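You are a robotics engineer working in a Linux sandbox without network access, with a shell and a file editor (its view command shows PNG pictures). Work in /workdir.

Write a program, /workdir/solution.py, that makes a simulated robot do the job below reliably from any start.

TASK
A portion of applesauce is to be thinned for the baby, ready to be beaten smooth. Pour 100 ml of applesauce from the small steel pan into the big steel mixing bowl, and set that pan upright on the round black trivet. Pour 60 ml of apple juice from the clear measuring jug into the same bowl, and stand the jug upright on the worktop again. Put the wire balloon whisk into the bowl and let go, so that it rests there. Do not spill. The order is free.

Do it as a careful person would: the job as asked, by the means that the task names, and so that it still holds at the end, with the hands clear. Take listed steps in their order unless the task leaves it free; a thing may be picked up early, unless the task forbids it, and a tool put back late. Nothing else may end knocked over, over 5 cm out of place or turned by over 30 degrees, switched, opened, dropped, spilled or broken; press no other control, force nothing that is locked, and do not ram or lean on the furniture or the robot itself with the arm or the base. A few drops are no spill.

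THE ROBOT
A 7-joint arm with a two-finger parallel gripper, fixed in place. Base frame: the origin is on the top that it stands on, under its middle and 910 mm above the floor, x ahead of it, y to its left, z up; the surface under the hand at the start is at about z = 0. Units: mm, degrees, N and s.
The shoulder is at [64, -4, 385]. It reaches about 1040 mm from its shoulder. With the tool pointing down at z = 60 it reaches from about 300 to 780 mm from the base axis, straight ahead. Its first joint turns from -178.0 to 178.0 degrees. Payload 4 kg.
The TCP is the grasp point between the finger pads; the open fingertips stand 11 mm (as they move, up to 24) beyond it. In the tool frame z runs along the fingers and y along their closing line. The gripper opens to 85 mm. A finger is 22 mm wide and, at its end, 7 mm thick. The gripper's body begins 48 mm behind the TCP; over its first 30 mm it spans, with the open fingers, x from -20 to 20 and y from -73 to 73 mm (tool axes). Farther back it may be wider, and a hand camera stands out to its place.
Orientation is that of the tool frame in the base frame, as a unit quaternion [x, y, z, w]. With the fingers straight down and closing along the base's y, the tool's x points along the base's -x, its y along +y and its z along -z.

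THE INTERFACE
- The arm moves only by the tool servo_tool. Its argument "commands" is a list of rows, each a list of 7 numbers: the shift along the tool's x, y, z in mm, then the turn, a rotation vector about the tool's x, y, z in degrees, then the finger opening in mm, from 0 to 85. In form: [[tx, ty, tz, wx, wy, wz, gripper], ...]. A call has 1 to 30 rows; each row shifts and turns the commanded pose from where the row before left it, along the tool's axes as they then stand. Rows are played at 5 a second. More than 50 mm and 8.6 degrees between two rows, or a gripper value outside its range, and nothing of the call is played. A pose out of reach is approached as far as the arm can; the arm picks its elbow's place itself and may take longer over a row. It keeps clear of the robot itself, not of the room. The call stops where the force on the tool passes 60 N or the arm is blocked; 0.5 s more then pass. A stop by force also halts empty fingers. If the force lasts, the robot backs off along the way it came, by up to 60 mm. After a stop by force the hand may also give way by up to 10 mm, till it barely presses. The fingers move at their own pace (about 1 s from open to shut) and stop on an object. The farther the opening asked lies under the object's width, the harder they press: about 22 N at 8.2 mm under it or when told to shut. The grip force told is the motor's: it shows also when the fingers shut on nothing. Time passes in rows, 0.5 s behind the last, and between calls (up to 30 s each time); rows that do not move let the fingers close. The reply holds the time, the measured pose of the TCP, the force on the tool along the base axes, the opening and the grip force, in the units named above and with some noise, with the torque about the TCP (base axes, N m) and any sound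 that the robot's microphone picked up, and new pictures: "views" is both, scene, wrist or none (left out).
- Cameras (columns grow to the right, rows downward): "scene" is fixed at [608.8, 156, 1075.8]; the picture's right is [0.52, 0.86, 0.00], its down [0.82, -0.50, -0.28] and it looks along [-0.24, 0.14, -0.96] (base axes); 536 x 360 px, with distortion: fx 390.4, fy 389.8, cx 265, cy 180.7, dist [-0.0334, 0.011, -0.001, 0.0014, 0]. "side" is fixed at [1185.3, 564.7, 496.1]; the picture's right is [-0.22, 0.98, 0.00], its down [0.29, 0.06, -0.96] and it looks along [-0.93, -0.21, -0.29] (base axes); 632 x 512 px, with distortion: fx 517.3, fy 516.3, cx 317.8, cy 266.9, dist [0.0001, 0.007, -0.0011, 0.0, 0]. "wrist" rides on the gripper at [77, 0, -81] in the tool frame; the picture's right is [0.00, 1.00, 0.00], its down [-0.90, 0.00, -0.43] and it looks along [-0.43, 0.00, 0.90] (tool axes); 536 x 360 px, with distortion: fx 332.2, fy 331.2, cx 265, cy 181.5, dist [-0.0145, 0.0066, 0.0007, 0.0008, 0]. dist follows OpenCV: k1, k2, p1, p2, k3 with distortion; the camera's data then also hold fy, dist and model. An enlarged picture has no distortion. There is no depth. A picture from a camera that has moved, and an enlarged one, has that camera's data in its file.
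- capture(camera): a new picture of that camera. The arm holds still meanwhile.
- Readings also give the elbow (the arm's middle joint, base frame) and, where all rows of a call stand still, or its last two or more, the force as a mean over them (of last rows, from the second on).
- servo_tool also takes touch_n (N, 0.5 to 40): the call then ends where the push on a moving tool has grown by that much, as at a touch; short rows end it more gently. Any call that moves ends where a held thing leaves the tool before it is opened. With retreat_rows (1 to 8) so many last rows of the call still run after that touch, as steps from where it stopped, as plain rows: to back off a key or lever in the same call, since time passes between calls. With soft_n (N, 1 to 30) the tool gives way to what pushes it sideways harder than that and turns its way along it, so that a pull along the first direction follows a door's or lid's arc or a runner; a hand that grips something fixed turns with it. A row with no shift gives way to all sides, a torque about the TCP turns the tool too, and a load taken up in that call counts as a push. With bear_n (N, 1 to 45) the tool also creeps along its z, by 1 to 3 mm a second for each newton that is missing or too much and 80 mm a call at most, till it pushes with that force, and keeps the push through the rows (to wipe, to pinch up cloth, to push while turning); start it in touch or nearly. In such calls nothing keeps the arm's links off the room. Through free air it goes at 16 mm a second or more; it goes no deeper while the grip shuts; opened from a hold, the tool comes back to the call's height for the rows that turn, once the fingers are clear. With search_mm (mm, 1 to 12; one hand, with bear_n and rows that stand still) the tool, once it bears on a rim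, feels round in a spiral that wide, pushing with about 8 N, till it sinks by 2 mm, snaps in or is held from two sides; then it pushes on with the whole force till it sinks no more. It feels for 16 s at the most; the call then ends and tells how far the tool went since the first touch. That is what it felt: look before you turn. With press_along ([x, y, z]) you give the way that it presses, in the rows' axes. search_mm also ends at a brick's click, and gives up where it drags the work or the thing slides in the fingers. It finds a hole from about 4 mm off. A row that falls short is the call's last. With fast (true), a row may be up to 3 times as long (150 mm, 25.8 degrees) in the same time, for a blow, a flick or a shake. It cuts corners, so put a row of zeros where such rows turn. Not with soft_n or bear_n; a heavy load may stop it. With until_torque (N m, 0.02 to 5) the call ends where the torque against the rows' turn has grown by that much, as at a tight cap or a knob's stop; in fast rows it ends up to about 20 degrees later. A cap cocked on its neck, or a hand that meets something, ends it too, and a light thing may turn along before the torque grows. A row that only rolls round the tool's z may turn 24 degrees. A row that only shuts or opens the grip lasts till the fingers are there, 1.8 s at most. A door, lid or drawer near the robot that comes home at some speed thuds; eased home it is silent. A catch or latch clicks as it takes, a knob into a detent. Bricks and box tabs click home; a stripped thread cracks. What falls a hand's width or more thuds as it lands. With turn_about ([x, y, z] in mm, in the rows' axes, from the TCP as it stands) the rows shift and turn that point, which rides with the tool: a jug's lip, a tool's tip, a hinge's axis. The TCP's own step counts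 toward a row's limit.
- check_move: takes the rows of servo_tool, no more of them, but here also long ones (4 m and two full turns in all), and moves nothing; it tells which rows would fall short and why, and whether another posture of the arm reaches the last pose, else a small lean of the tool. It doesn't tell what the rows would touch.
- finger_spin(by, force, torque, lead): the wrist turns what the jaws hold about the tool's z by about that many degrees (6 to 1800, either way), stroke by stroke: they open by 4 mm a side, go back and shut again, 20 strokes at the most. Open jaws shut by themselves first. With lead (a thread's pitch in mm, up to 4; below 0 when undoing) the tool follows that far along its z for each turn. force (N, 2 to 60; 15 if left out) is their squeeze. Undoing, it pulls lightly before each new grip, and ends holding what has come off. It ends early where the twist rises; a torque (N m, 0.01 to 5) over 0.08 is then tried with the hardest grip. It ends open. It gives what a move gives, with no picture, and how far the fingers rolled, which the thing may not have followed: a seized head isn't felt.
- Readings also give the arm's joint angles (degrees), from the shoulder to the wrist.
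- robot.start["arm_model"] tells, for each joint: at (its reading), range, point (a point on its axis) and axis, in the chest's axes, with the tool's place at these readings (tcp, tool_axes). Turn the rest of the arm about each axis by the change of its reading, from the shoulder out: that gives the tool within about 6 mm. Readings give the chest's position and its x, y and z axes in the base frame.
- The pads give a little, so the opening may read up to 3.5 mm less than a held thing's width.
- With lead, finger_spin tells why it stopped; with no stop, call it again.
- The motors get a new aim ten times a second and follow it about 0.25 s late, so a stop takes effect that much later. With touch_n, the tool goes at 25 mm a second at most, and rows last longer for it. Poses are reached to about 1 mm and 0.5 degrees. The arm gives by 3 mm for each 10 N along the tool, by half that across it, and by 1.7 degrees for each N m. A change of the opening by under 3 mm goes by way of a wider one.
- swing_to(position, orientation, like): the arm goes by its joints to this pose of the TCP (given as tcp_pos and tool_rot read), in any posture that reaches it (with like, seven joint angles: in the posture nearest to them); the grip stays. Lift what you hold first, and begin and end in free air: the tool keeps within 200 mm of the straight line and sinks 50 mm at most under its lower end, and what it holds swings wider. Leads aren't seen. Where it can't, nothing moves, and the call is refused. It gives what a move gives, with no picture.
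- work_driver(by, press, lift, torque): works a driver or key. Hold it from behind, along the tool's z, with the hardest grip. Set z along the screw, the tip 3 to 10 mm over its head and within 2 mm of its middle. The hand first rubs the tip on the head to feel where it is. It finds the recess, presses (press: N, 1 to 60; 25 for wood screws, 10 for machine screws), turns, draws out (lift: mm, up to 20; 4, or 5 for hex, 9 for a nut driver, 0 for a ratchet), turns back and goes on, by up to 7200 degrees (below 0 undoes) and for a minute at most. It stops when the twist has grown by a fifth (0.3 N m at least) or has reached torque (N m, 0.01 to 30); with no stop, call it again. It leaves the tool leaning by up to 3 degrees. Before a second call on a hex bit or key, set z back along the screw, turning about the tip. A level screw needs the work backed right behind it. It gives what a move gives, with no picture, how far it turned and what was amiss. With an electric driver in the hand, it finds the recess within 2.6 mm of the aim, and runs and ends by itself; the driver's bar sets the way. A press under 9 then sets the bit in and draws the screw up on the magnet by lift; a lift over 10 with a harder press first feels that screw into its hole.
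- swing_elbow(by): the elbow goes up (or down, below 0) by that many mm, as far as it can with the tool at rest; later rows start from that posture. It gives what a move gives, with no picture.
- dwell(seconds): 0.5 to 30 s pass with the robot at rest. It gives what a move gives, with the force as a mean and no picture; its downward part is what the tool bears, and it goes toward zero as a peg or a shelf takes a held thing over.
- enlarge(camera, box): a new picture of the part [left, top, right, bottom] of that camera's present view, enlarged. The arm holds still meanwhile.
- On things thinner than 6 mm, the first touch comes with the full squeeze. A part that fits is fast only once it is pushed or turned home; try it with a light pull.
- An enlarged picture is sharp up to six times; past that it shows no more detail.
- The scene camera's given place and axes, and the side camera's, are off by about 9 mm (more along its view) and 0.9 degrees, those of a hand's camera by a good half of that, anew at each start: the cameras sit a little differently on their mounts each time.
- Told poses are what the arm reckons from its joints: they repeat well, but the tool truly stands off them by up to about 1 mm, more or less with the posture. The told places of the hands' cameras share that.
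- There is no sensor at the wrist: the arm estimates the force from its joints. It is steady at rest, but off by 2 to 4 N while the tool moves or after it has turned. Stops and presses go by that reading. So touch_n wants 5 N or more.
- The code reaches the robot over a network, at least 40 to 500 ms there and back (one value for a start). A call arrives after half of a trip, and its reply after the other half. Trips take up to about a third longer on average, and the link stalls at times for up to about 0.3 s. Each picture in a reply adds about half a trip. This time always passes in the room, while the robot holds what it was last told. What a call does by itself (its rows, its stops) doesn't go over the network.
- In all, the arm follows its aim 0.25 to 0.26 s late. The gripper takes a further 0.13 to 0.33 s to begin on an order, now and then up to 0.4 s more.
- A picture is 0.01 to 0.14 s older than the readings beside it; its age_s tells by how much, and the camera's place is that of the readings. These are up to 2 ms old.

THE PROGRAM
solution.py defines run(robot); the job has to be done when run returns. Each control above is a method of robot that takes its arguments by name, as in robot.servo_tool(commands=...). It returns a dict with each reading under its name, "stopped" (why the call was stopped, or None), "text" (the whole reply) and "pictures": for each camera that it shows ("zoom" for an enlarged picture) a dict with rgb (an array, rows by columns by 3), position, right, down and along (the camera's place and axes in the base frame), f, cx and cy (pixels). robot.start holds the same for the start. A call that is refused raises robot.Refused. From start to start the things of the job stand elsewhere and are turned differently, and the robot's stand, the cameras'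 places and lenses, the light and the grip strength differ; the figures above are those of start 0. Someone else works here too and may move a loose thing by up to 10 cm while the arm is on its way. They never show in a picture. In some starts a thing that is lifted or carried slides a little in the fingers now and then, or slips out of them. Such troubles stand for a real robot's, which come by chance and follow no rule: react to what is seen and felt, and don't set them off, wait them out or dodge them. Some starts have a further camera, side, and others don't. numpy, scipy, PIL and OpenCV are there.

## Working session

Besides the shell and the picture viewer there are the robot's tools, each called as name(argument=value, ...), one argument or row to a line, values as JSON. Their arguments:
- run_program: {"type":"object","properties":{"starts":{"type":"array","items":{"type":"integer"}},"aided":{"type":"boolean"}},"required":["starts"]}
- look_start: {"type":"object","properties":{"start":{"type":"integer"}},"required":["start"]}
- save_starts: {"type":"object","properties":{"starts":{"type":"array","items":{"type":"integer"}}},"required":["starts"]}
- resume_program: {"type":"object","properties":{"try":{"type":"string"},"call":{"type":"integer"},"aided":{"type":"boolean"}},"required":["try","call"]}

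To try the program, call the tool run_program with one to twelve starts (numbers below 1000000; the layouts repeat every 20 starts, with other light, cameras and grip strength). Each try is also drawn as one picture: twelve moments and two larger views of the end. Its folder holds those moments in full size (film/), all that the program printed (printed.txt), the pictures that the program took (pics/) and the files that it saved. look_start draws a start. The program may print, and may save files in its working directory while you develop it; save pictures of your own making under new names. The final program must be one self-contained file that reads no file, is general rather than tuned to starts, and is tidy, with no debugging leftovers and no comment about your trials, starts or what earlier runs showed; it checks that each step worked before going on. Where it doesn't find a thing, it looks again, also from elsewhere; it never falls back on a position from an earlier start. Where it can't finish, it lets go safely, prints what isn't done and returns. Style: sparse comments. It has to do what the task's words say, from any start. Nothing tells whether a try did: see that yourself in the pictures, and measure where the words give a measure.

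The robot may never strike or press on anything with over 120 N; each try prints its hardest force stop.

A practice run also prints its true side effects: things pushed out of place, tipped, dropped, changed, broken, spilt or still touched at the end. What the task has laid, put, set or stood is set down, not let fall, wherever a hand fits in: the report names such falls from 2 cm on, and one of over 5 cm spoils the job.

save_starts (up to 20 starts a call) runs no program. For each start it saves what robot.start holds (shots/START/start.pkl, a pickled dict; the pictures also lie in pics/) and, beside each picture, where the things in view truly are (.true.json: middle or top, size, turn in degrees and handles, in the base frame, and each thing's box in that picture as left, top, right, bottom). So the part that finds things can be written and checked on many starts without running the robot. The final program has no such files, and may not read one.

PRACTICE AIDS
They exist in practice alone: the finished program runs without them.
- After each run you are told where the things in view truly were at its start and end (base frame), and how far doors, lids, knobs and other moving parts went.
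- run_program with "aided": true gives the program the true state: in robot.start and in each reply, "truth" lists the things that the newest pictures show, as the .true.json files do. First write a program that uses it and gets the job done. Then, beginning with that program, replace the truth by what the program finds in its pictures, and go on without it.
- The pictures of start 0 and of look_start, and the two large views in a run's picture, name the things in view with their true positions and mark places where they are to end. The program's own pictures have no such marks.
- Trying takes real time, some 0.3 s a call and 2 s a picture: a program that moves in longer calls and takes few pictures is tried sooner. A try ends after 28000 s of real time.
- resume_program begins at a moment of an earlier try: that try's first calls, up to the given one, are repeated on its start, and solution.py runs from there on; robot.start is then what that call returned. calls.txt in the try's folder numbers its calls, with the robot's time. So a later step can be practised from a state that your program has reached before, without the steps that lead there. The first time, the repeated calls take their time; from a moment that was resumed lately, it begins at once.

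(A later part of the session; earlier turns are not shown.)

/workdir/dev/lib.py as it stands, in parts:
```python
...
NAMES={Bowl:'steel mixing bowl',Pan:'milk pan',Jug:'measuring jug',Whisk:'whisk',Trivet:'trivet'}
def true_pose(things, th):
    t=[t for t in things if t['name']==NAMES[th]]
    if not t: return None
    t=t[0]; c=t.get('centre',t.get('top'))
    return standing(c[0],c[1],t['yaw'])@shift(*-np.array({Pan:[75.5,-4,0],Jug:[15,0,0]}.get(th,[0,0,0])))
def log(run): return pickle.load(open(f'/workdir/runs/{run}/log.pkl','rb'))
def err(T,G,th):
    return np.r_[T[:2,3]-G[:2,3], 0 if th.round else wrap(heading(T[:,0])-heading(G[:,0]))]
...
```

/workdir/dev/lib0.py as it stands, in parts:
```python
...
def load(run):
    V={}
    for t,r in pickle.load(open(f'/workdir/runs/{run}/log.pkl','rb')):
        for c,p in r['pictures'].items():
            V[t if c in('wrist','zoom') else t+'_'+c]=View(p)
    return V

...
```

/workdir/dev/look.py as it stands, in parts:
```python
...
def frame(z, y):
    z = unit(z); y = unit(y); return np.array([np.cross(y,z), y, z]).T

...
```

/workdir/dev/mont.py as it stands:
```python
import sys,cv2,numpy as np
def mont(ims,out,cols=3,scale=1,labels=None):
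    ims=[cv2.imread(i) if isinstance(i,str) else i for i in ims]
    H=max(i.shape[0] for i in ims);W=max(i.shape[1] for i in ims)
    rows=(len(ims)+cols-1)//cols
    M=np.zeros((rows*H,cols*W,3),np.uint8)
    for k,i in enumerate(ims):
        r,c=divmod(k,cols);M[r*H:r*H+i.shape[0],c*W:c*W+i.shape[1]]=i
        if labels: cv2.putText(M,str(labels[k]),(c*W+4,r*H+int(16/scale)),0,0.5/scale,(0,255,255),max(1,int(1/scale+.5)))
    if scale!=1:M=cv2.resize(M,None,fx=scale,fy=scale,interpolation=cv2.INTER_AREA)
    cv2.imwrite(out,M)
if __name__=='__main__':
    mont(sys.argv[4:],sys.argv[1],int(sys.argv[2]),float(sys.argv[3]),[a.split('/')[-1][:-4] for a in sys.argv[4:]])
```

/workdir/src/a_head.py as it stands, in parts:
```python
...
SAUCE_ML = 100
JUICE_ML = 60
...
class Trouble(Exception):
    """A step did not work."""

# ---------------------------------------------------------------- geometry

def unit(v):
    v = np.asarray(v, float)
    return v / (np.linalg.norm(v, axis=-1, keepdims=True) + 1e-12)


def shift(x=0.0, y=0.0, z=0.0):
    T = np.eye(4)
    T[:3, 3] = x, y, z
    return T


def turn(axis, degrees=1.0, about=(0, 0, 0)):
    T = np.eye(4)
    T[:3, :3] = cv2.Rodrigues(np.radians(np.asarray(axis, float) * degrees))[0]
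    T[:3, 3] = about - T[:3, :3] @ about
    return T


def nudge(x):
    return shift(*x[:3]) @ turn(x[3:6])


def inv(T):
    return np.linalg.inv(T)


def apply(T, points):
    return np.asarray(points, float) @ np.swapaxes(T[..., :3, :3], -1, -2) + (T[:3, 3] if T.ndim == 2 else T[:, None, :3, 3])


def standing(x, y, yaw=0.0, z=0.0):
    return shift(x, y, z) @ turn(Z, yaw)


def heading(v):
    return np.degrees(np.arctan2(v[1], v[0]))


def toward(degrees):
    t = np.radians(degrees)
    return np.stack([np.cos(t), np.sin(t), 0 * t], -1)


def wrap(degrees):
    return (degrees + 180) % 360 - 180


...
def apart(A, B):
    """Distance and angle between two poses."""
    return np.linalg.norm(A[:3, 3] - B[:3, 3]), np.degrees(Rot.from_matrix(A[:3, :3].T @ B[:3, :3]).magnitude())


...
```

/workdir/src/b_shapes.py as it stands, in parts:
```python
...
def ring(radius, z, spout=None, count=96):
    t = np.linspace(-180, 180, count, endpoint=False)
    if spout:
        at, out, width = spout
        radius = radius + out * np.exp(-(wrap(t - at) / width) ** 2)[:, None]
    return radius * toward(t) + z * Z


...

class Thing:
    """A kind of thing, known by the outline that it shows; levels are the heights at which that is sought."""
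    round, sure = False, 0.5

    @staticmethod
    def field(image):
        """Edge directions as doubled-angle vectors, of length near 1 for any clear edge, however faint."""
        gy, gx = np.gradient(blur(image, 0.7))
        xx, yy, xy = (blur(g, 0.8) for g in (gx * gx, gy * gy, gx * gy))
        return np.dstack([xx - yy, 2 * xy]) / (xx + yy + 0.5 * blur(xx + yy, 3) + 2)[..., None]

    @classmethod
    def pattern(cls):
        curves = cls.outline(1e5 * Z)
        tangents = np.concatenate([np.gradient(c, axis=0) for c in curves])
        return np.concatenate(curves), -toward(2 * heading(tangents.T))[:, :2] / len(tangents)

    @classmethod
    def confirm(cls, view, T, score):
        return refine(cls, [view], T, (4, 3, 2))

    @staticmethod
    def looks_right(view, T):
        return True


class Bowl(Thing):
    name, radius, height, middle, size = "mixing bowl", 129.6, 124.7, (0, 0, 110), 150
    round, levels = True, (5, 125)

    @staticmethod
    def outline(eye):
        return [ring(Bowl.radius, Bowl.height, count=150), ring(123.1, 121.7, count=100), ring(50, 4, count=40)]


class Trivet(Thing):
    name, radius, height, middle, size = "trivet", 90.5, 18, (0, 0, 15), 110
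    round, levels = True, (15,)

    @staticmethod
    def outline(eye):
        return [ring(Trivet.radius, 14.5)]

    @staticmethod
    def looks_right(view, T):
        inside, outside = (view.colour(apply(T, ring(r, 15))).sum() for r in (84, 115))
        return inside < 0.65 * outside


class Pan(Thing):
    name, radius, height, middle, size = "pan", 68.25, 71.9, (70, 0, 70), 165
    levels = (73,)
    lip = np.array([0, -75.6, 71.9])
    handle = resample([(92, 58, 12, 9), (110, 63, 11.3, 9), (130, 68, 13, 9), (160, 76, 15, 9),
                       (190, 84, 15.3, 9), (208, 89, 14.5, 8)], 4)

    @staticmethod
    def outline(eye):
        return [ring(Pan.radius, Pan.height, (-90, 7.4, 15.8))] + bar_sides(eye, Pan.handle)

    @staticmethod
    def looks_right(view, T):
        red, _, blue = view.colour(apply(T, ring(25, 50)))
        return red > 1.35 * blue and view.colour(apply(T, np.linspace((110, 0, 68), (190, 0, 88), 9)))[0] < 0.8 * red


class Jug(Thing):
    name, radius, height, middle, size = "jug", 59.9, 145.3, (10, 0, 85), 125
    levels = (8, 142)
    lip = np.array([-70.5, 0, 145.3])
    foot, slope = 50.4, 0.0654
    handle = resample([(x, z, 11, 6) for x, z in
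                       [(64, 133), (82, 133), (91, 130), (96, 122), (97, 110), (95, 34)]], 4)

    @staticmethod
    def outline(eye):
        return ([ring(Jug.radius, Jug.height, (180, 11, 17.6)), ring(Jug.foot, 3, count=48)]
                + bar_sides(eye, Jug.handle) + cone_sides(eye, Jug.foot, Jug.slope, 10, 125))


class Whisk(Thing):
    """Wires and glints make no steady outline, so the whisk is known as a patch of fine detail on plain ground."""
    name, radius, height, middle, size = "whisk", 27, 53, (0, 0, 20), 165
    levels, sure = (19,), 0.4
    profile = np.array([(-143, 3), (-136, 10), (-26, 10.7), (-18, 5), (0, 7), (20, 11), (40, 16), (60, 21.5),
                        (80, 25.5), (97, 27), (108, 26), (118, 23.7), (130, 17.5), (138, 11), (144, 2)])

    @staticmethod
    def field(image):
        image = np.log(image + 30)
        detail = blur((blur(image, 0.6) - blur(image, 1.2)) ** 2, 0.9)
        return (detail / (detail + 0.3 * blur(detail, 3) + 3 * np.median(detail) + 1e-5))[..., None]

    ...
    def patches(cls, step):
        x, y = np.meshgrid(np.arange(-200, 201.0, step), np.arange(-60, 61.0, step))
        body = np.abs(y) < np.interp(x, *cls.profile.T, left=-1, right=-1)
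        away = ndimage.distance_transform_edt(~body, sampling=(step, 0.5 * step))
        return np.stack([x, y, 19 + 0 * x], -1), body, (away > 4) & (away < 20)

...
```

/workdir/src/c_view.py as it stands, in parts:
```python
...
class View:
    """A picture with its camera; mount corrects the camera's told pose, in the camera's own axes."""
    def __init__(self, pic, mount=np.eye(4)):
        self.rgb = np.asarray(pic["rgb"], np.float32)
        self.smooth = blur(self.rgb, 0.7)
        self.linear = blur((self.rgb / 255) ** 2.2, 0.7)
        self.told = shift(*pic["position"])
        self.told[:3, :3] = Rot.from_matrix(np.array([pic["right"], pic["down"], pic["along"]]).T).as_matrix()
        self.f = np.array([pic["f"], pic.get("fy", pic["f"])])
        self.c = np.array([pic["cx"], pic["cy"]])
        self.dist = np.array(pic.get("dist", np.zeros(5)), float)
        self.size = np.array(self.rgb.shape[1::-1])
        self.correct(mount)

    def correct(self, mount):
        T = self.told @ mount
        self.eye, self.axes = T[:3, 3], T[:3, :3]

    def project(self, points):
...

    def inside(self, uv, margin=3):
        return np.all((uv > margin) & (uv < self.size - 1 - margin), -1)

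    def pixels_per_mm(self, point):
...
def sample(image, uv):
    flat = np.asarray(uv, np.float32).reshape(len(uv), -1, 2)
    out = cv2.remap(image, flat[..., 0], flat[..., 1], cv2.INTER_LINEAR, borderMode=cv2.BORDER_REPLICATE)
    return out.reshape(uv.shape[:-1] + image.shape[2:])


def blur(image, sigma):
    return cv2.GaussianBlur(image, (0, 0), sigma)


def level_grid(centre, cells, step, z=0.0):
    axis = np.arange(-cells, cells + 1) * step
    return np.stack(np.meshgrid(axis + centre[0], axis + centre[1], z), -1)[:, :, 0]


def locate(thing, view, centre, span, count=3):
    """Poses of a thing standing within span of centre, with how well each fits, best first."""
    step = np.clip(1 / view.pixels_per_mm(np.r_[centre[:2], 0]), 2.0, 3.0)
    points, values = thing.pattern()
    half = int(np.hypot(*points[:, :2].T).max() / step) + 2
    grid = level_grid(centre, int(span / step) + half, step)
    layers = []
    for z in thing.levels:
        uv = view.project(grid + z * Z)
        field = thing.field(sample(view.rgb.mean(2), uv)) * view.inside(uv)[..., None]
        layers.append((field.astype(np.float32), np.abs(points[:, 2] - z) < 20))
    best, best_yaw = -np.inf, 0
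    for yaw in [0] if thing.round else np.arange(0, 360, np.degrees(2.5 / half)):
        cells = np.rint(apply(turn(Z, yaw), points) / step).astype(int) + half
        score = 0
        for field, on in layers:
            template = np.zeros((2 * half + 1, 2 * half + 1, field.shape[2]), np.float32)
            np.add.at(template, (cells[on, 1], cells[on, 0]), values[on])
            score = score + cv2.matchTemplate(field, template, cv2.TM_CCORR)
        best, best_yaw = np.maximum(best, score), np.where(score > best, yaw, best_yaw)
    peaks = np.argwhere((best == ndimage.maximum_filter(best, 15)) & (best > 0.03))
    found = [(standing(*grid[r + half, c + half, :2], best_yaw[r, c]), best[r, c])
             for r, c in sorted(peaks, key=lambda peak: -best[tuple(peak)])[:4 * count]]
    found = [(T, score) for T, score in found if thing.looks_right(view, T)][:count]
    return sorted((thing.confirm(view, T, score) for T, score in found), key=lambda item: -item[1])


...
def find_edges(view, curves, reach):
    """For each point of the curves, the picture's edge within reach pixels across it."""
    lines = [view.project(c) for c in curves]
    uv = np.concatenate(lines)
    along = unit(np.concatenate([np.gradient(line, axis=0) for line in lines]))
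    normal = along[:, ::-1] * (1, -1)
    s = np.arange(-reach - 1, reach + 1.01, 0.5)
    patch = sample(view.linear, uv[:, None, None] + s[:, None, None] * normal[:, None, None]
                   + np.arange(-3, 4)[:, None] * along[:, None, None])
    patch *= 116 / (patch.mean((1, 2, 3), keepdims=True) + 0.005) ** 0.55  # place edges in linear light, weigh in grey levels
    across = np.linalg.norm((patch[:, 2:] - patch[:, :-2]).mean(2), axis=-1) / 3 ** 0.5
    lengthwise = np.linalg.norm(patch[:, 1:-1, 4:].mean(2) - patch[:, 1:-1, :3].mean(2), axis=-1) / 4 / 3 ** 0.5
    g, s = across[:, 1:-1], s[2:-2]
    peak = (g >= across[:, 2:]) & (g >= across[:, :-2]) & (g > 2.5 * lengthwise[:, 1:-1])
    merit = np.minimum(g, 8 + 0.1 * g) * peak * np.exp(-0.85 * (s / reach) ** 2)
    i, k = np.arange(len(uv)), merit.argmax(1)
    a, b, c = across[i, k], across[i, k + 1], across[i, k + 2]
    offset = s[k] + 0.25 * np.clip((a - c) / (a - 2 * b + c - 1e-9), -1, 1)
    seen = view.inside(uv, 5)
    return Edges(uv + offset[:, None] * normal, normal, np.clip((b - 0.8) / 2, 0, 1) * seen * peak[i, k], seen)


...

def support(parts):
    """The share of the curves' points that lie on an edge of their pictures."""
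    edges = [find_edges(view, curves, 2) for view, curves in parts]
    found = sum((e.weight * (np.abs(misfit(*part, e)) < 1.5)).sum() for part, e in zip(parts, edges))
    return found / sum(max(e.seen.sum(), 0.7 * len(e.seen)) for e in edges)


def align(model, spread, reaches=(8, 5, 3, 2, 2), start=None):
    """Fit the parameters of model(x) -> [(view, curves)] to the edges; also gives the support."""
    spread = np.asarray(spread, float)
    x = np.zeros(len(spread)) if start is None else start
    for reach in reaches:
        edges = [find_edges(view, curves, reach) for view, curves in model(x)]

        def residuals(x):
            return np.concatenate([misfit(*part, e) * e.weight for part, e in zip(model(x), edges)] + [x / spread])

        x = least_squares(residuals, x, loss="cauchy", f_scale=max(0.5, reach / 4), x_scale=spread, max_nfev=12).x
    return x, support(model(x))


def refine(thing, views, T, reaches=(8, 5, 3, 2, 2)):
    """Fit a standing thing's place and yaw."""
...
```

```bash
cd /workdir/src; cat > d_arm.py <<'E'
# ---------------------------------------------------------------- arm

class Chain:
    """Forward and inverse kinematics, for batches, from the arm model that the robot reports."""

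    def __init__(self, start):
        model = start["arm_model"]
        origin, axes = np.array(start["chest position"]), np.array(start["chest axes"])
        self.at = np.array(model["at"], float)
        self.lo, self.hi = np.array(model["range"], float).T
        self.point = np.array(model["point"]) @ axes + origin
        self.axis = unit(np.array(model["axis"]) @ axes)
        self.tcp = np.array(model["tcp"]) @ axes + origin
        self.tool = Rot.from_matrix((np.array(model["tool_axes"]) @ axes).T).as_matrix()
        self.cross = np.array([np.cross(np.eye(3), a) for a in self.axis])

    def forward(self, q):
        t = np.radians(q - self.at)[..., None, None]
        turns = np.eye(3) + np.sin(t) * self.cross + (1 - np.cos(t)) * (self.cross @ self.cross)
        R, p = np.broadcast_to(np.eye(3), (len(q), 3, 3)), np.zeros((len(q), 3))
        points, axes = [], []
        for j in range(7):
            points.append(R @ self.point[j] + p)
            axes.append(R @ self.axis[j])
            R = R @ turns[:, j]
            p = points[-1] - R @ self.point[j]
        return R @ self.tcp + p, R @ self.tool, np.stack(points, 1), np.stack(axes, 1)

    def inverse(self, q, T):
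        """Joint angles nearest to q for the poses T, how far they miss, and the joints' places."""
        lo, hi = self.lo + 4, self.hi - 4
        for _ in range(6):
            p, R, points, axes = self.forward(q)
            error = np.c_[T[:, :3, 3] - p, 300 * Rot.from_matrix(T[:, :3, :3] @ R.transpose(0, 2, 1)).as_rotvec()]
            miss = np.linalg.norm(error, axis=1)
            if miss.max() < 1:
                break
            J = np.concatenate([np.cross(axes, p[:, None] - points), 300 * axes], 2)
            for _ in range(2):
                dq = np.degrees(J @ np.linalg.solve(J.transpose(0, 2, 1) @ J + 100 * np.eye(6), error[..., None]))[..., 0]
                J = J * ~(((q >= hi) & (dq > 0)) | ((q <= lo) & (dq < 0)))[..., None]
            q = np.clip(q + dq / np.maximum(1, np.abs(dq).max(1, keepdims=True) / 25), lo, hi)
        return q, miss, points


def spin_between(A, B):
    quat = Rot.from_matrix(B[..., :3, :3] @ np.swapaxes(A[..., :3, :3], -1, -2)).as_quat()
    return wrap(2 * np.degrees(np.arctan2(quat[..., 2], quat[..., 3])))


def between(A, B, spin, t):
    """Poses at the shares t of the way from A to B, turning by spin about the vertical."""
    spin, t = np.reshape(spin, (-1, 1)), np.reshape(t, (-1, 1))
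    a, b = Rot.from_matrix(A[..., :3, :3]), Rot.from_matrix(B[..., :3, :3])
    lean = (a.inv() * Rot.from_rotvec(-spin * Z, degrees=True) * b).as_rotvec()
    T = A + t[..., None] * (B - A)
    T[:, :3, :3] = (Rot.from_rotvec(t * spin * Z, degrees=True) * a * Rot.from_rotvec(t * lean)).as_matrix()
    return T


def gap_to_posts(points, posts):
    """Level and upward distances from points to upright cylinders (x, y, top, radius)."""
    offset = points[..., None, :] - posts[:, :3]
    return np.linalg.norm(offset[..., :2], axis=-1) - posts[:, 3], offset[..., 2]


class Arm:
    """Plans and plays moves. While something is held, poses are those of the held thing."""
    BLOCKED = 1000
    HAND = np.array([(0, 0, 0, 22), (0, 42, -55, 26), (0, -42, -55, 26), (0, 0, -100, 42), (77, 0, -95, 25),
                     (-52, 0, -120, 30), (55, 25, -165, 28), (55, -25, -165, 28), (0, 0, -160, 46), (0, 0, -235, 48)])
    LINK_RADIUS, CLUTTER_HEIGHT, STAND_RADIUS = 52, 125, 290

    def __init__(self, robot):
        self.robot = robot
        self.chain = Chain(robot.start)
        self.base = self.chain.point[0] * (1, 1, 0)
        self.opening = 85
        self.held, self.grip = None, np.eye(4)
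        self.read(robot.start)

    def read(self, reply):
        self.tool = shift(*reply["tcp_pos"])
        self.tool[:3, :3] = Rot.from_quat(reply["tool_rot"]).as_matrix()
        self.q = np.array(reply["joint angles"], float)
        self.gap = reply["finger_gap"]
        return reply

    @property
    def pose(self):
        return self.tool @ inv(self.grip)

    def strain(self, q, T, joints, posts):
        """A cost for nearness to joint limits and obstacles."""
        links = np.concatenate([np.linspace(joints[:, a], joints[:, a + 2], 5, axis=1)[:, 1:] for a in (1, 3)], 1)
        hand = apply(T @ self.grip, self.HAND[:, :3])
        balls, radii = np.concatenate([links, hand], 1), np.r_[[self.LINK_RADIUS] * 8, self.HAND[:, 3]]
        side, above = gap_to_posts(balls, posts)
        room = [np.hypot(side.clip(0), above.clip(0)).min(2) - radii,
                links[..., 2] - self.LINK_RADIUS - self.CLUTTER_HEIGHT,
                balls[..., 0] - radii + 20]  # the camera mast rises behind the arm's base
        if self.held:
            x, radius, low, _ = np.transpose(self.held.posts)
            side, above = gap_to_posts(apply(T, np.c_[x, 0 * x, low]), posts)
            room.append(np.maximum(side - radius[:, None], above).min(2) + 1e3 * (T[:, 2, 2:3] < 0.99))
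        room = np.concatenate(room, 1).min(1)
        side, above = gap_to_posts(hand[:, 1:], np.array([[*self.base[:2], self.CLUTTER_HEIGHT, self.STAND_RADIUS]]))
        over_stand = (np.maximum(side, above)[..., 0] - self.HAND[1:, 3]).min(1)
        slack = np.minimum(q - self.chain.lo, self.chain.hi - q)
        return (4 * ((1 - slack / 25).clip(0) ** 2).sum(1) + 4 * (1 - room / 25).clip(0, 1) ** 2
                + (-over_stand / 20).clip(0) + self.BLOCKED * (room < 0))

    def rehearse(self, q, A, B, posts):
        """Follow each leg from A to B both ways round; gives the better way's end angles, cost and spin."""
        count = len(q)
        spin = spin_between(A, B)
        if np.abs(spin).max() > 3:
            spin, q, A, B = np.r_[spin, spin - np.copysign(360, spin)], np.r_[q, q], np.r_[A, A], np.r_[B, B]
        worst, travel = 0, 0
        for t in np.linspace(0, 1, 7 if len(q) == count else 19)[1:]:
            T = between(A, B, spin, t)
            new, miss, joints = self.chain.inverse(q, T @ self.grip)
            worst = np.maximum(worst, self.strain(new, T, joints, posts) + self.BLOCKED * (miss > 3))
            q, travel = new, travel + np.abs(new - q).max(1)
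        cost = worst + travel / 200
        best = cost.reshape(-1, count).argmin(0) * count + np.arange(count)
        return q[best], cost[best], spin[best]

    def costs(self, routes, posts):
        """The cost of passing through the poses of each route in turn; BLOCKED or more where that fails."""
        routes = np.array(routes)
        q, at, cost = np.tile(self.q, (len(routes), 1)), np.tile(self.pose, (len(routes), 1, 1)), np.zeros(len(routes))
        for goal in routes.swapaxes(0, 1):
            alive = cost < self.BLOCKED
            if alive.any():
                q[alive], more, _ = self.rehearse(q[alive], at[alive], goal[alive], posts)
                cost[alive] += more
            at = goal
        return cost

    def choose(self, routes, posts, dislike=0):
        cost = self.costs(routes, posts) + dislike
        if cost.min() >= self.BLOCKED:
            raise Trouble("the arm finds no clear way")
        return int(cost.argmin())

    def path(self, A, B, speed, rate, spin=None):
        """One pose per row, easing in and out; speed and rate are the most mm and degrees in a row."""
        spin = spin_between(A, B) if spin is None else spin
        probe = between(A, B, spin, np.linspace(0, 1, 21)) @ self.grip
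        length, angle = 20 * np.max([apart(a, b) for a, b in zip(probe, probe[1:])], axis=0)
        pace = np.r_[0.5, np.ones(max(int(np.ceil(max(length / speed, angle / rate))) - 1, 0)), 0.5]
        return list(between(A, B, spin, np.cumsum(pace) / pace.sum()))

    def play(self, poses, **options):
        tools = [self.tool] + [T @ self.grip for T in poses]
        steps = [inv(a) @ b for a, b in zip(tools, tools[1:])]
        rows = [np.r_[s[:3, 3], Rot.from_matrix(s[:3, :3]).as_rotvec(degrees=True), self.opening].tolist() for s in steps]
        for first in range(0, len(rows), 30):
            reply = self.read(self.robot.servo_tool(commands=rows[first:first + 30], **options))
            if self.held and ("left the tool" in (reply["stopped"] or "") or self.gap < 1):
                name, self.held, self.grip = self.held.name, None, np.eye(4)
                raise Trouble(f"the {name} slipped out of the fingers")
            if reply["stopped"] and "touch_n" in options:
                return reply
            if reply["stopped"]:
                raise Trouble(f"a move was stopped: {reply['stopped']}")
        distance, angle = apart(self.tool, tools[-1])
        if distance > 15 or angle > 6:
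            raise Trouble("a move fell short")
        return reply

    def move(self, T, speed=40, rate=8, spin=None, **options):
        return self.play(self.path(self.pose, T, speed, rate, spin), **options)

    def travel(self, route, posts, speed=45, rate=8):
        q, at, poses = self.q[None], self.pose, []
        for goal in route:
            q, _, spin = self.rehearse(q, at[None], goal[None], posts)
            poses += self.path(at, goal, speed, rate, spin[0])
            at = goal
        self.play(poses)

    def fingers(self, opening):
        self.opening = opening
        self.play([self.pose] * 3)

    def raise_elbow(self):
        if abs(self.q[2]) > 15:
            try:
                self.read(self.robot.swing_elbow(by=200))
            except self.robot.Refused:
                pass


E
python3 - <<'E'
s=open('b_shapes.py').read()
s=s.replace('''    round, levels = True, (5, 125)
''','''    round, levels = True, (5, 125)
    posts = [(0, 130, 0, 125)]
''').replace('''    round, levels = True, (15,)
''','''    round, levels, sure = True, (15,), 0.6
    posts = [(0, 91, 0, 18)]
''').replace('''    levels = (73,)
''','''    levels, sure = (73,), 0.6
    posts = [(0, 72, 0, 72), (115, 22, 48, 80), (160, 24, 60, 90), (202, 20, 72, 98)]
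''').replace('''    levels = (8, 142)
''','''    levels, sure, elevation = (8, 142), 0.45, 50
    posts = [(0, 60, 0, 146), (-55, 17, 110, 146), (88, 16, 22, 140)]
''').replace('''    levels, sure = (19,), 0.4
''','''    levels, sure = (19,), 0.78
    posts = [(x, 22, 0, 30) for x in (-125, -85, -45, -5)] + [(x, 30, 0, 53) for x in (40, 80, 115)]
''').replace("round, sure = False, 0.5","round, sure, elevation = False, 0.5, 75")
s=s.replace('''"""A kind of thing, known by the outline that it shows; levels are the heights at which that is sought."""''','''"""A kind of thing, known by its outline.

    levels: heights at which the outline is sought; sure: the least fit that counts as found;
    posts: its bulk as upright cylinders (x, radius, bottom, top).
    """''')
s+='''def finger_outline(grow=0.0):
    """The silhouette of the open fingers as the hand's camera sees it, in the tool frame."""
    tip, half, inner, outer = 11 + grow, 9.7 + grow, 42.5 - grow, 50.8 + grow
    corners = np.array([(half, outer, tip - 12), (half, outer, tip), (half, inner, tip), (-half, inner, tip), (-half, inner, tip - 28)])
    return [np.linspace(a, b, count + 2)[1:-1] * (1, side, 1)
            for side in (1, -1) for a, b, count in zip(corners, corners[1:], (6, 6, 14, 18))]


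Grip = namedtuple("Grip", "tool opening gaps")


def hand_at(x, z, pitch):
    """The tool at (x, 0, z), closing along y and pointing toward -x, pitch degrees below level."""
    return shift(x, 0, z) @ turn(Y, 270 - pitch)


PAN_GRIP = Grip(hand_at(106, 62, 48), 60, (17, 30))
PAN_PINCH = [Grip(hand_at(110, 68, 90) @ turn(Z, flip), 55, (17, 30)) for flip in (0, 180)]
JUG_GRIP = Grip(hand_at(75.5, 125, 72), 48, (16, 26))
JUG_PINCH = [Grip(turn(Z, side * at) @ shift(56.5) @ turn(Z, lean) @ hand_at(0, 134, pitch), 36, (1, 14))
             for side in (1, -1) for at in range(35, 146, 15) for lean in (90, -90) for pitch in (42, 55, 70)]
WHISK_GRIPS = [Grip(shift(-45, 0, 17) @ turn(Z, flip) @ hand_at(0, 0, pitch) @ shift(z=-10), 50, (16, 26))
               for flip in (0, 180) for pitch in (65, 78, 90, 102, 115)]


'''
open('b_shapes.py','w').write(s)
E
cd ../dev; cat > p1.py <<'E'
from lib import *
class R: pass
for s in range(20):
    st=pickle.load(open(f'../shots/{s}/start.pkl','rb')); tr=json.load(open(f'../shots/{s}/pics/000_scene.true.json'))['things']
    r=R(); r.start=st; a=Arm(r); W={th:true_pose(tr,th) for th in NAMES}
    def posts(*skip): return np.concatenate([np.c_[apply(T,[(x,0,h) for x,_,_,h in th.posts]),[p[1] for p in th.posts]] for th,T in W.items() if th not in skip])
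    def route(G):
        pre=G@shift(z=-90); return [shift(z=max(0,230-pre[2,3]))@pre,pre,G,shift(z=150)@G]
    t=time.time()
    c=a.costs([route(W[Pan]@turn(Z,d)@PAN_GRIP.tool) for d in (0,-15,15,-30,30,-45,45,-60,60)],posts(Pan))
    c2=a.costs([route(W[Jug]@JUG_GRIP.tool)],posts(Jug))
    c3=a.costs([route(W[Jug]@g.tool)[:3] for g in JUG_PINCH],posts(Jug))
    c4=a.costs([route(W[Whisk]@g.tool) for g in WHISK_GRIPS],posts(Whisk))
    f=lambda c:np.minimum(c,99).round().astype(int)
    print(s,W[Pan][:2,3].round(),round(heading(W[Pan][:,0])),f(c),W[Jug][:2,3].round(),round(heading(W[Jug][:,0])),f(c2),(c3<1000).sum(),f(c3.min()),f(c4),round(time.time()-t,1))
E
python3 p1.py
```

```text
0 [521. 153.] -167 [99 99 99 99 99 99 99 99  6] [359. 706.] 52 [99] 32 0 [ 5  3  1  2 99 99  3  2  4  6] 0.5
1 [358. -10.] 25 [ 5  9  2 16  2 15  2 14  5] [413. 705.] -103 [1] 35 0 [99 99 99 99 99 99 99 99 99 99] 0.6
2 [427.  49.] -103 [11 16  9 99  8 99  7 99 10] [393. 708.] -22 [99] 16 0 [ 5  3  1  2 99 99  3  2  3  6] 0.6
3 [410.  36.] -49 [ 1  0  7  0 99  0 99  4 99] [362. 715.] 4 [99] 25 0 [ 6  3  1  3 99 99  3  2  4  6] 0.6
4 [485. 125.] -94 [ 0  1  0 99  0 99  2 99 99] [409. 693.] -91 [1] 39 0 [ 5  3  1  2 99 99  3  2  4  6] 0.6
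5 [397. 134.] -35 [ 6  5 10  6 99  9 99 12 99] [480. 671.] 61 [99] 36 0 [ 5  3  1  2 99 99  3  2  4  6] 0.6
6 [462. 104.] -86 [ 8  9  5 14  5 99  7 99 99] [474. 676.] 155 [99] 19 0 [ 5  3  1  2 99 99  3  2  3  6] 0.5
7 [490.  26.] 172 [99 99 99 99 99 99 99 99 11] [340. 732.] 3 [99] 16 0 [ 5  3  1  2 99 99  3  2  4  6] 0.6
8 [500. 100.] 155 [99  4 99 99 99 99 99  2 99] [489. 773.] -2 [99] 7 1 [ 5  3  1 99 99 99 99  2  4  7] 0.5
9 [456. -15.] 79 [ 2  2  2  8  3 99 16 99 99] [465. 739.] -62 [99] 21 0 [ 5  3  1  2 99 99  3  2  4  6] 0.6
10 [356. 156.] -10 [13  9 99  8 99  9 99 11 99] [370. 704.] 46 [99] 29 0 [ 3  2  1  1 99 99  2  2  3  4] 0.6
11 [371. 106.] -60 [99 99 99 99 99 99 99 99 99] [448. 737.] -130 [99] 0 99 [99 99 99 99 99 99 99 99 99 99] 0.5
12 [396. 139.] -39 [ 1  0  4  0 99  1 99  4 99] [383. 736.] 36 [99] 28 1 [ 6  3  1 99 99 99 99  2  4  6] 0.6
13 [499.  97.] -136 [99 99 12 99  9 99  6 99  3] [424. 719.] -89 [0] 34 0 [ 5  3  1  2 99 99  3  2  3  6] 0.6
14 [398.  41.] -67 [10 10 10 13 13 16 99 24 99] [438. 711.] 76 [99] 35 0 [ 5  3  1  2 99 99  3  2  4  6] 0.6
15 [495.  76.] -101 [ 6  9  2 19  1 99  4 99 99] [393. 697.] 156 [99] 20 0 [ 0  1 99 99 99 99 99 99  1  2] 0.6
16 [498. 100.] -180 [99 99 99 99 99 99 99 99 11] [438. 755.] -111 [1] 30 0 [ 5  3  1 99 99 99 99  2  4  6] 0.6
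17 [435. 131.] -95 [ 1 11  0 99  0 99  0 99  4] [406. 680.] 56 [99] 36 0 [ 5  3  1  2 99 99  3  2  4  6] 0.6
18 [376. 100.] -70 [11 14 11 16 12 24 15 99 13] [408. 715.] -24 [99] 15 0 [ 5  3  1  2 99 99  4  2  3  6] 0.6
19 [378. 198.] -65 [ 0  2  0  6  0 99  3 99 99] [388. 764.] 164 [99] 13 0 [ 5  3  1 99 99 99 99  2  4  7] 0.6
```

```bash
cd /workdir/src; python3 - <<'E'
s=open('d_arm.py').read()
s=s.replace('''    def strain(''','''    def upright(self, tool):
        """A high pose with the fingers straight down, from which tool is reached without a further spin."""
        out = (apply(tool, -310 * Z) - self.base) * (1, 1, 0)
        place = self.base + unit(out) * np.clip(np.linalg.norm(out), 400, 600) + 270 * Z
        return shift(*place) @ turn(Z, spin_between(turn(Y, 180), tool)) @ turn(Y, 180)

    def strain(''')
open('d_arm.py','w').write(s)
E
cd ../dev; sed -i 's/return \[shift(z=max(0,230-pre\[2,3\]))@pre,pre/return [a.upright(G),shift(z=max(0,200-pre[2,3]))@pre,pre/; s/    t=time.time()/    t=time.time(); print("    ",a.q,a.tool[:3,3])/' p1.py; python3 p1.py
```

```text
     [ 44.2  16.6  -3.7  92.2   1.1  71.2 131.9] [343.3 305.9 377.5]
0 [521. 153.] -167 [99 99 99 99 99 99 99 99  5] [359. 706.] 52 [99] 33 0 [ 6  3  1  1 99 99  2  2  4  6] 0.7
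     [ 56.9  12.6  -3.   90.5   0.7  77.  120.1] [262.  341.3 415. ]
1 [358. -10.] 25 [ 7  9  3 18  1 17  1 16  4] [413. 705.] -103 [1] 40 0 [99 99 99 99 99 99 99 99 99 99] 0.8
     [ 58.9  13.3  -3.8  99.    1.   67.7 116.9] [240.6 342.3 366. ]
2 [427.  49.] -103 [12 21  9 99  7 99  6 99 10] [393. 708.] -22 [99] 22 0 [ 5  3  1  1 99 99  2  2  4  6] 1.1
     [-36.1  24.4 -75.3  93.8  23.9  80.5 138. ] [416.9 104.7 411.8]
3 [410.  36.] -49 [ 1  0  6  1 99  1 99  4 99] [362. 715.] 4 [99] 29 1 [ 6  3  1  1 99 99  2  2  4  7] 0.8
     [ -1.4  26.3 -41.9  80.3  17.5  80.  139.3] [473.7 195.  402. ]
4 [485. 125.] -94 [ 1  1  0  9  0 99  2 99 99] [409. 693.] -91 [1] 39 0 [ 6  3  1  1 99 99  2  2  4  6] 0.5
     [ 44.4  13.9   0.4  79.4   0.   86.7 136. ] [357.4 289.6 465.8]
5 [397. 134.] -35 [ 5  4 11  5 99  8 99 13 99] [480. 671.] 61 [99] 40 0 [ 6  3  1  1 99 99  2  2  4  6] 0.6
     [76.4 15.6 -3.9 92.1  1.1 72.3 99.5] [134.6 405.  385.5]
6 [462. 104.] -86 [ 7 12  4 99  4 99  9 99 99] [474. 676.] 155 [99] 23 0 [ 5  3  1  1 99 99  2  2  3  6] 0.5
     [ 27.3  27.2 -13.3  76.    6.2  77.5 139.5] [461.5 287.1 383.4]
7 [490.  26.] 172 [99 99 99 99 99  3 99  4 12] [340. 732.] 3 [99] 18 0 [ 6  3  1  1 99 99  2  2  4  6] 0.5
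     [ 59.1  15.2   4.6  79.1  -1.2  85.8 125.5] [297.9 351.4 458.2]
8 [500. 100.] 155 [99 99 99 99 99 99 99  1 99] [489. 773.] -2 [99] 12 1 [ 5  3  1 99 99 99 99  2  4  6] 0.5
     [ 41.5  13.6  -0.1  80.    0.   86.3 138.4] [367.8 275.1 464.4]
9 [456. -15.] 79 [ 2  2  1  8  2 99  8 99 99] [465. 739.] -62 [99] 24 0 [ 6  3  1  1 99 99  2  2  4  6] 0.5
     [ 55.9  14.6   4.   78.7  -1.   86.7 128. ] [311.9 336.5 464.1]
10 [356. 156.] -10 [13  8 99  7 99  8 99 11 99] [370. 704.] 46 [99] 30 0 [ 3  2  1  1 99 99  2  2  3  4] 0.5
     [88.4  8.4 -4.  87.8  0.6 83.7 87.6] [ 47.9 373.2 457.4]
11 [371. 106.] -60 [99 99 99 99 99 99 99 99 99] [448. 737.] -130 [99] 0 99 [99 99 99 99 99 99 99 99 99 99] 0.3
     [-18.5  24.2 -59.7  91.3  21.3  76.8 136.1] [432.7 156.  392.1]
12 [396. 139.] -39 [ 0  0  3  0 99  1 99  4 99] [383. 736.] 36 [99] 33 1 [ 6  3  1 99 99 99 99  2  4  6] 0.5
     [79.8 17.9 -0.1 76.  -0.1 86.1 99.9] [135.4 436.6 454.4]
13 [499.  97.] -136 [99 99 99 99 12 99  5 99  3] [424. 719.] -89 [0] 35 0 [ 5  3  1  1 99 99  2  2  3  6] 0.5
     [ 49.6  14.1   3.4  79.9  -0.9  86.  133.7] [343.3 306.  461.8]
14 [398.  41.] -67 [10 10 10 13 14 16 19 99 99] [438. 711.] 76 [99] 38 0 [ 6  3  1  1 99 99  2  2  4  6] 0.4
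     [ 53.5  17.8  -4.1  91.6   1.4  70.6 122.1] [293.1 354.9 372.1]
15 [495.  76.] -101 [ 4  9  2 20  1 99  3 99 99] [393. 697.] 156 [99] 24 0 [ 1  1 99 99 99 99 99 99  1  1] 0.6
     [ 47.2  15.7  -3.1  87.7   0.9  76.6 129.6] [331.  319.4 407.6]
16 [498. 100.] -180 [99 99 99 99 99 99 99 99 12] [438. 755.] -111 [1] 34 0 [ 6  3  1 99 99 99 99  2  4  6] 0.6
     [  0.5  16.7 -34.8  87.9   9.7  78.3 143.8] [423.2 181.9 417. ]
17 [435. 131.] -95 [ 1  8  0 99  0 99  0 99  3] [406. 680.] 56 [99] 40 1 [ 6  3  1  1 99 99  2  2  4  6] 0.5
     [ 74.9  16.4  12.3  79.2  -3.5  84.7 117.2] [234.  396.3 449.2]
18 [376. 100.] -70 [12 14 12 17 13 99 17 99 19] [408. 715.] -24 [99] 18 0 [ 5  3  1  1 99 99  2  2  4  6] 0.5
     [  3.5  29.2 -37.6  70.6  17.3  85.7 141.3] [502.8 206.5 423.1]
19 [378. 198.] -65 [ 0  2  0  6  0 99  2 99 99] [388. 764.] 164 [99] 18 1 [ 6  3  1 99 99 99 99  2  4  6] 0.5
```

```bash
cd /workdir/dev; cat > t8.py <<'E'
from lib import *
M=pickle.load(open('mounts.pkl','rb')); ims=[]
for s in [1,24,9,11,33,16,3,5,7,8,15,19]:
    L=dict(log(f'008_start{s}'))
    v=View(L['panz']['pictures']['zoom'],nudge(M[s])); G=true_pose(L['pan']['truth'],Pan); T,_=refine(Pan,[v],G)
    zs=np.arange(8,56,2.); sup=[support([(v,[apply(T,ring(63.3,z))])]) for z in zs]; z0=zs[np.argmax(sup)]
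    x,f=align(lambda x:[(v,[apply(T,ring(63.3+x[1],z0+x[0]))])],[10,3],(3,2,2))
    out=[]
    for k in('jugz','jugbz'):
        v=View(L[k]['pictures']['zoom'],nudge(M[s])); G=true_pose(L['jug']['truth'],Jug); T,_=refine(Jug,[v],G)
        zs=np.arange(12,56,1.); sup=[support([(v,[apply(T,ring(48.3+.065*z,z))])]) for z in zs]; z1=zs[np.argmax(sup)]
        y,g=align(lambda x:[(v,[apply(T,ring(48.3+.065*z1+x[1],z1+x[0]))])],[10,3],(3,2,2)); out+=[z1+y[0],y[1],g,err(T,G,Jug)[2]]
    print(s,z0,np.r_[z0+x[0],x[1],f],np.array(out))
E
python3 t8.py
```

```text
1 24.0 [38.4  -2.17  0.94] [25.24 -0.62  0.91 -1.28 25.37 -0.78  0.72 -0.21]
24 20.0 [21.54 -0.85  0.73] [25.94 -0.53  0.75 -1.62 25.49 -0.51  0.57 -0.18]
9 14.0 [10.81  1.43  0.64] [26.08 -0.61  0.78  1.89 25.29 -0.52  0.76 -0.52]
11 16.0 [21.14 -0.42  0.75] [25.97 -0.41  0.73  0.19 25.39 -0.58  0.73  1.23]
33 22.0 [20.33 -0.39  0.64] [25.63 -0.71  0.74 -1.84 25.44 -0.67  0.66  0.19]
16 20.0 [25.23 -1.48  0.57] [25.62 -0.59  0.6  -0.53 25.65 -0.52  0.59 -0.01]
3 14.0 [7.47 0.98 0.88] [25.3  -0.42  0.82  1.27 25.11 -0.47  0.69  2.36]
5 24.0 [24.07 -0.06  0.88] [25.45 -0.69  0.9  -0.1  25.45 -0.64  0.8   0.55]
7 8.0 [4.11 0.36 0.45] [25.32 -0.58  0.72  0.63 25.17 -0.5   0.65  1.88]
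8 36.0 [38.46 -0.26  0.74] [25.47 -0.68  0.9   0.93 25.35 -0.6   0.82  1.54]
15 14.0 [21.24 -1.46  0.77] [25.8  -0.36  0.8  -0.24 25.4  -0.64  0.74 -1.25]
19 16.0 [19.79  0.21  0.85] [25.63 -0.51  0.91  0.71 25.35 -0.59  0.87 -1.19]
```

```bash
cd /workdir/src; python3 - <<'E'
s=open('c_view.py').read()
s=s.replace('''        self.correct(mount)

''','''        self.visible = np.pad(np.ones(self.size[::-1] - 10, np.float32), 5)
        self.correct(mount)

''',1)
s=s.replace('''    def inside(self, uv, margin=3):
        return np.all((uv > margin) & (uv < self.size - 1 - margin), -1)
''','''    def hide(self, points):
        cv2.fillConvexPoly(self.visible, cv2.convexHull(self.project(points).astype(np.int32)), 0)

    def shows(self, uv):
        return sample(self.visible, uv) > 0.99
''').replace("view.inside(uv, 5)","view.shows(uv)").replace("view.inside(uv)","view.shows(uv)")
s=s.replace("def support(parts):","def support(parts, least=0.6):").replace("0.7 * len(e.seen)","least * len(e.seen)")
s=s.replace('''"""The share of the curves' points that lie on an edge of their pictures."""''','''"""The share of the curves' visible points that lie on an edge; it drops where less than least is visible."""''')
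s=s.replace("return x, support(model(x))","return x, support(model(x), 0.3)")
open('c_view.py','w').write(s)
s=open('b_shapes.py').read()
s=s.replace('''        return refine(cls, [view], T, (4, 3, 2))
''','''        T, _ = refine(cls, [view], T, (4, 3, 2))
        return T, support([(view, cls.curves(view, T))])

    @classmethod
    def recheck(cls, view, T):
        """The pose from a close view that may show only a part of the thing; None if it is not there."""
        fitted, fit = refine(cls, [view], T)
        return fitted if fit > 0.8 * cls.sure and max(apart(fitted, T)) < 10 else None

    @classmethod
    def curves(cls, view, T):
        return [apply(T, c) for c in cls.outline(apply(inv(T), view.eye))]
''')
s=s.replace('''    @staticmethod
    def looks_right(view, T):
        through''','''    @classmethod
    def recheck(cls, view, T):
        points, body, around = cls.patches(2)
        uv = view.project(apply(T, points))
        detail, seen = cls.field(sample(blur(view.rgb.mean(2), 1), uv)), view.shows(uv)
        there = (body & seen).sum() > 150 and detail[body & seen].mean() - detail[around & seen].mean() > 0.22
        return T if there else None

    @staticmethod
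    def looks_right(view, T):
        through''')
s=s.replace('''    levels, sure = (73,), 0.6
''','''    levels, sure, elevation = (73,), 0.6, 58
''').replace('''    lip = np.array([0, -75.6, 71.9])
''','''    lip = np.array([0, -75.6, 71.9])
    hollow = Hollow(floor=3.0, radius=63.3, slope=0.0, top=71.9)
    lip_heights = (0, 15, 36), (225, 215, 158)
''').replace('''    foot, slope = 50.4, 0.0654
''','''    foot, slope = 50.4, 0.0654
    hollow = Hollow(floor=5.3, radius=47.7, slope=slope, top=145.3)
    lip_heights = (0, 20, 56), (298, 280, 200)
''')
s=s.replace('''class Thing:''','''class Hollow(namedtuple("Hollow", "floor radius slope top")):
    """The conical inside of a vessel. A liquid's surface is where up . point = level, in the vessel's frame."""

    def volume(self, up, level):
        z = np.linspace(self.floor, self.top, 1500)
        r = self.radius + self.slope * z
        d = np.clip((level - up[2] * z) / (r * max(np.hypot(*up[:2]), 1e-3)), -1, 1)
        return np.mean(r * r * (np.arccos(-d) + d * np.sqrt(1 - d * d))) * (self.top - self.floor) / 1000

    def level(self, up, volume):
        return brentq(lambda level: self.volume(up, level) - volume, -100, 200)

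    def shore(self, up, level):
        """The liquid's edge along the wall and, where the floor lies bare, across it."""
        lean, r = max(np.hypot(*up[:2]), 1e-3), self.radius + self.slope * self.floor
        wet = np.degrees(np.arccos(np.clip((up[2] * self.floor - level) / (r * lean), -0.9999, 0.9999)))
        out = toward(heading(-up) + np.linspace(-wet, wet, 120))
        z = ((level - self.radius * out @ up) / (up[2] + self.slope * out @ up))[:, None]
        wall = (self.radius + self.slope * z) * out + z * Z
        return wall, np.linspace(wall[0], wall[-1], 40)[3:-3]


class Thing:''')
open('b_shapes.py','w').write(s)
E
cat > e_sight.py <<'E'
# ---------------------------------------------------------------- looking

class Sight:
    """Keeps track of where the things are."""
    SWEEP = (45, 0, 80, -40)

    def __init__(self, robot, arm):
        self.robot, self.arm = robot, arm
        self.mounts = {"wrist": np.eye(4), "scene": np.eye(4)}
        self.camera = inv(arm.tool) @ View(robot.start["pictures"]["wrist"]).told
        self.places = {}

    def posts(self, *but):
        rows = [(*apply(T, (x, 0, top)), radius) for thing, T in self.places.items() if thing not in but
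                for x, radius, _, top in thing.posts]
        return np.array(rows + [(0, 0, 0, 0)], float)

    def wrist_view(self, pic):
        view, half = View(pic, self.mounts["wrist"]), self.arm.gap / 2
        tip = np.interp(half, (0, 20, 42.5), (26, 24, 13))
        for side in (1, -1):
            for wide, ys, zs in ((12, (half - 1, half + 12), (tip, tip - 40)), (15, (half, half + 32), (tip - 40, -45))):
                view.hide(apply(self.arm.tool, [(x, side * y, z) for x in (-wide, wide) for y in ys for z in zs]))
        return view

    def look(self):
        return self.wrist_view(self.arm.play([self.arm.pose], views="wrist")["pictures"]["wrist"])

    def overview(self):
        return View(self.robot.capture(camera="scene")["pictures"]["scene"], self.mounts["scene"])

    def closer(self, view, points):
        uv = view.project(points)
        box = np.r_[(uv.min(0) - 12).clip(0, view.size - 40), (uv.max(0) + 12).clip(40, view.size)]
        return self.wrist_view(self.robot.enlarge(camera="wrist", box=box.tolist())["pictures"]["zoom"])

    def aim(self, point, elevation, distance, side=0, roll=None):
        """Point the hand's camera at a place, as nearly in the wanted way as the arm allows."""
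        routes, dislike = [], []
        for steeper in (0, 14, -14, -28):
            for aside in (0, -25, 25):
                for spin in (0, -60, 60, -120, 120) if roll is None else (roll, roll - 30, roll + 30):
                    tool = (shift(*point) @ turn(Z, heading(point - self.arm.base) + side + aside)
                            @ turn(Y, 90 + elevation + steeper) @ turn(Z, -90 - spin) @ shift(z=-distance) @ inv(self.camera))
                    routes.append([shift(z=max(0, 230 - tool[2, 3])) @ tool])
                    dislike.append(abs(steeper) / 10 + abs(aside) / 60)
        self.arm.opening = 85
        cost = self.arm.costs(routes, self.posts()) + dislike
        if cost.min() > 4:
            self.arm.straighten(self.posts())
        self.arm.travel(routes[self.arm.choose(routes, self.posts(), dislike)], self.posts())

    def in_overview(self, thing, view):
        found = locate(thing, view, self.arm.base + (350, 250, 0), 650)
        return [T for T, fit in found if fit > 0.7 * thing.sure and T[0, 3] > 0
                and 200 < np.linalg.norm(T[:3, 3] - self.arm.base) < 1000]

    def guesses(self, thing):
        if thing in self.places:
            yield self.places[thing], 0
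        for k, bearing in enumerate(self.SWEEP):
            side = (20, -20)[k % 2]
            yield from ((T, side) for T in self.in_overview(thing, self.overview()))
            spot = self.arm.base + 580 * toward(bearing)
            self.aim(spot, 75, 600)
            yield from ((T, side) for T, fit in locate(thing, self.look(), spot, 450, 2) if fit > 0.7 * thing.sure)

    def find(self, thing):
        """Look at a thing from close by, searching for it if it is not where it was last seen."""
        for T, side in self.guesses(thing):
            for _ in range(3):
                middle = apply(T, thing.middle)
                try:
                    self.aim(middle, thing.elevation, 420, side)
                except Trouble:
                    break
                view = self.look()
                T, fit = (locate(thing, view, T[:3, 3] * (1, 1, 0), 150) or [(T, 0)])[0]
                centred = np.linalg.norm(apply(T, thing.middle) - middle) < 45
                if centred and fit > thing.sure:
                    self.places[thing] = T
                    return view
                if centred or fit < 0.7 * thing.sure:
                    break
        raise Lost(f"the {thing.name} was not found")

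    def survey(self):
        view = View(self.robot.start["pictures"]["scene"])
        for thing in (Bowl, Trivet, Pan, Jug, Whisk):
            for T in self.in_overview(thing, view)[:1]:
                self.places[thing] = T

    def fit_fingers(self, views):
        """Shift the hand's camera so that the dark, open fingers appear where they should."""
        brightest = np.log(np.max([view.smooth.mean(2) for view in views], 0) + 10)
        shifts = np.stack(np.meshgrid(*[np.arange(-18, 18.1, 1.5)] * 3), -1).reshape(-1, 1, 3)
        view = views[0]
        view.correct(np.eye(4))
        outside, inside = (sample(brightest, view.project(apply(view.told @ inv(self.camera), np.concatenate(finger_outline(grow)))
                                                          - shifts @ view.axes.T)) for grow in (1.5, -1.5))
        self.mounts["wrist"] = shift(*shifts[(outside - inside).clip(-0.7, 0.7).mean(1).argmax(), 0])

    def calibrate_wrist(self):
        """Fit the hand camera's mount to the fingers and to the trivet as seen from three sides."""
        self.fit_fingers([View(self.robot.start["pictures"]["wrist"])])
        views = [self.find(Trivet)]
        tools, trivet = [self.arm.tool], self.places[Trivet]
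        beside = trivet[:3, 3] + 130 * toward(heading(trivet[:3, 3] - self.arm.base) - 90)
        for way in ((trivet[:3, 3], 78, 320, 0, 0), (beside, 72, 520, 0, 110)):
            self.aim(*way)
            views.append(self.look())
            tools.append(self.arm.tool)
        self.fit_fingers(views)
        self.camera[:3, 3] = np.mean([(inv(tool) @ view.told)[:3, 3] for tool, view in zip(tools, views)], 0)
        fingers = [[apply(view.told @ inv(self.camera), c) for c in finger_outline()] for view in views]
        for view in views:
            view.visible[5:-5, 5:-5] = 1

        def model(x):
            for view in views:
                view.correct(nudge(x))
            return [(view, Trivet.curves(view, shift(*x[6:]) @ trivet)) for view in views] + list(zip(views, fingers))

        x, _ = align(model, [6, 6, 6, 0.6, 0.6, 0.6, 10, 10], (12, 8, 5, 3, 2, 2), np.r_[self.mounts["wrist"][:3, 3], np.zeros(5)])
        parts = model(x)
        if min(support([part]) for part in parts[:3]) < 0.7 or support(parts[3:]) < 0.5:
            raise Trouble("the hand's camera could not be calibrated")
        self.mounts["wrist"], self.places[Trivet] = nudge(x), shift(*x[6:]) @ trivet

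    def calibrate_scene(self):
        """Fit the scene camera's mount to the things just seen from close by."""
        view, things = self.overview(), (Bowl, Trivet, Pan)
        offsets = [self.places[thing][:3, 3] - T[:3, 3] for thing in things
                   for T, fit in locate(thing, view, self.places[thing][:3, 3], 60, 1) if fit > thing.sure]
        before = self.mounts["scene"]

        def model(x):
            view.correct(before @ nudge(x))
            return [(view, thing.curves(view, self.places[thing])) for thing in things]

        starts = [np.r_[offset @ view.axes, 0, 0, 0] for offset in offsets + [np.zeros(3)]]
        x, _ = max((align(model, [20, 20, 20, 0.5, 0.5, 1], (4, 3, 2), start) for start in starts), key=lambda fit: fit[1])
        self.mounts["scene"] = before @ nudge(x)

    def watch(self, thing):
        """Check on a round thing with both cameras while the hand is full; gives how far it has moved, or None."""
        views, old = [self.look(), self.overview()], self.places[thing]

        def evidence(T):
            return sum(support([(view, thing.curves(view, T))], 0.8) ** 2 for view in views) ** 0.5

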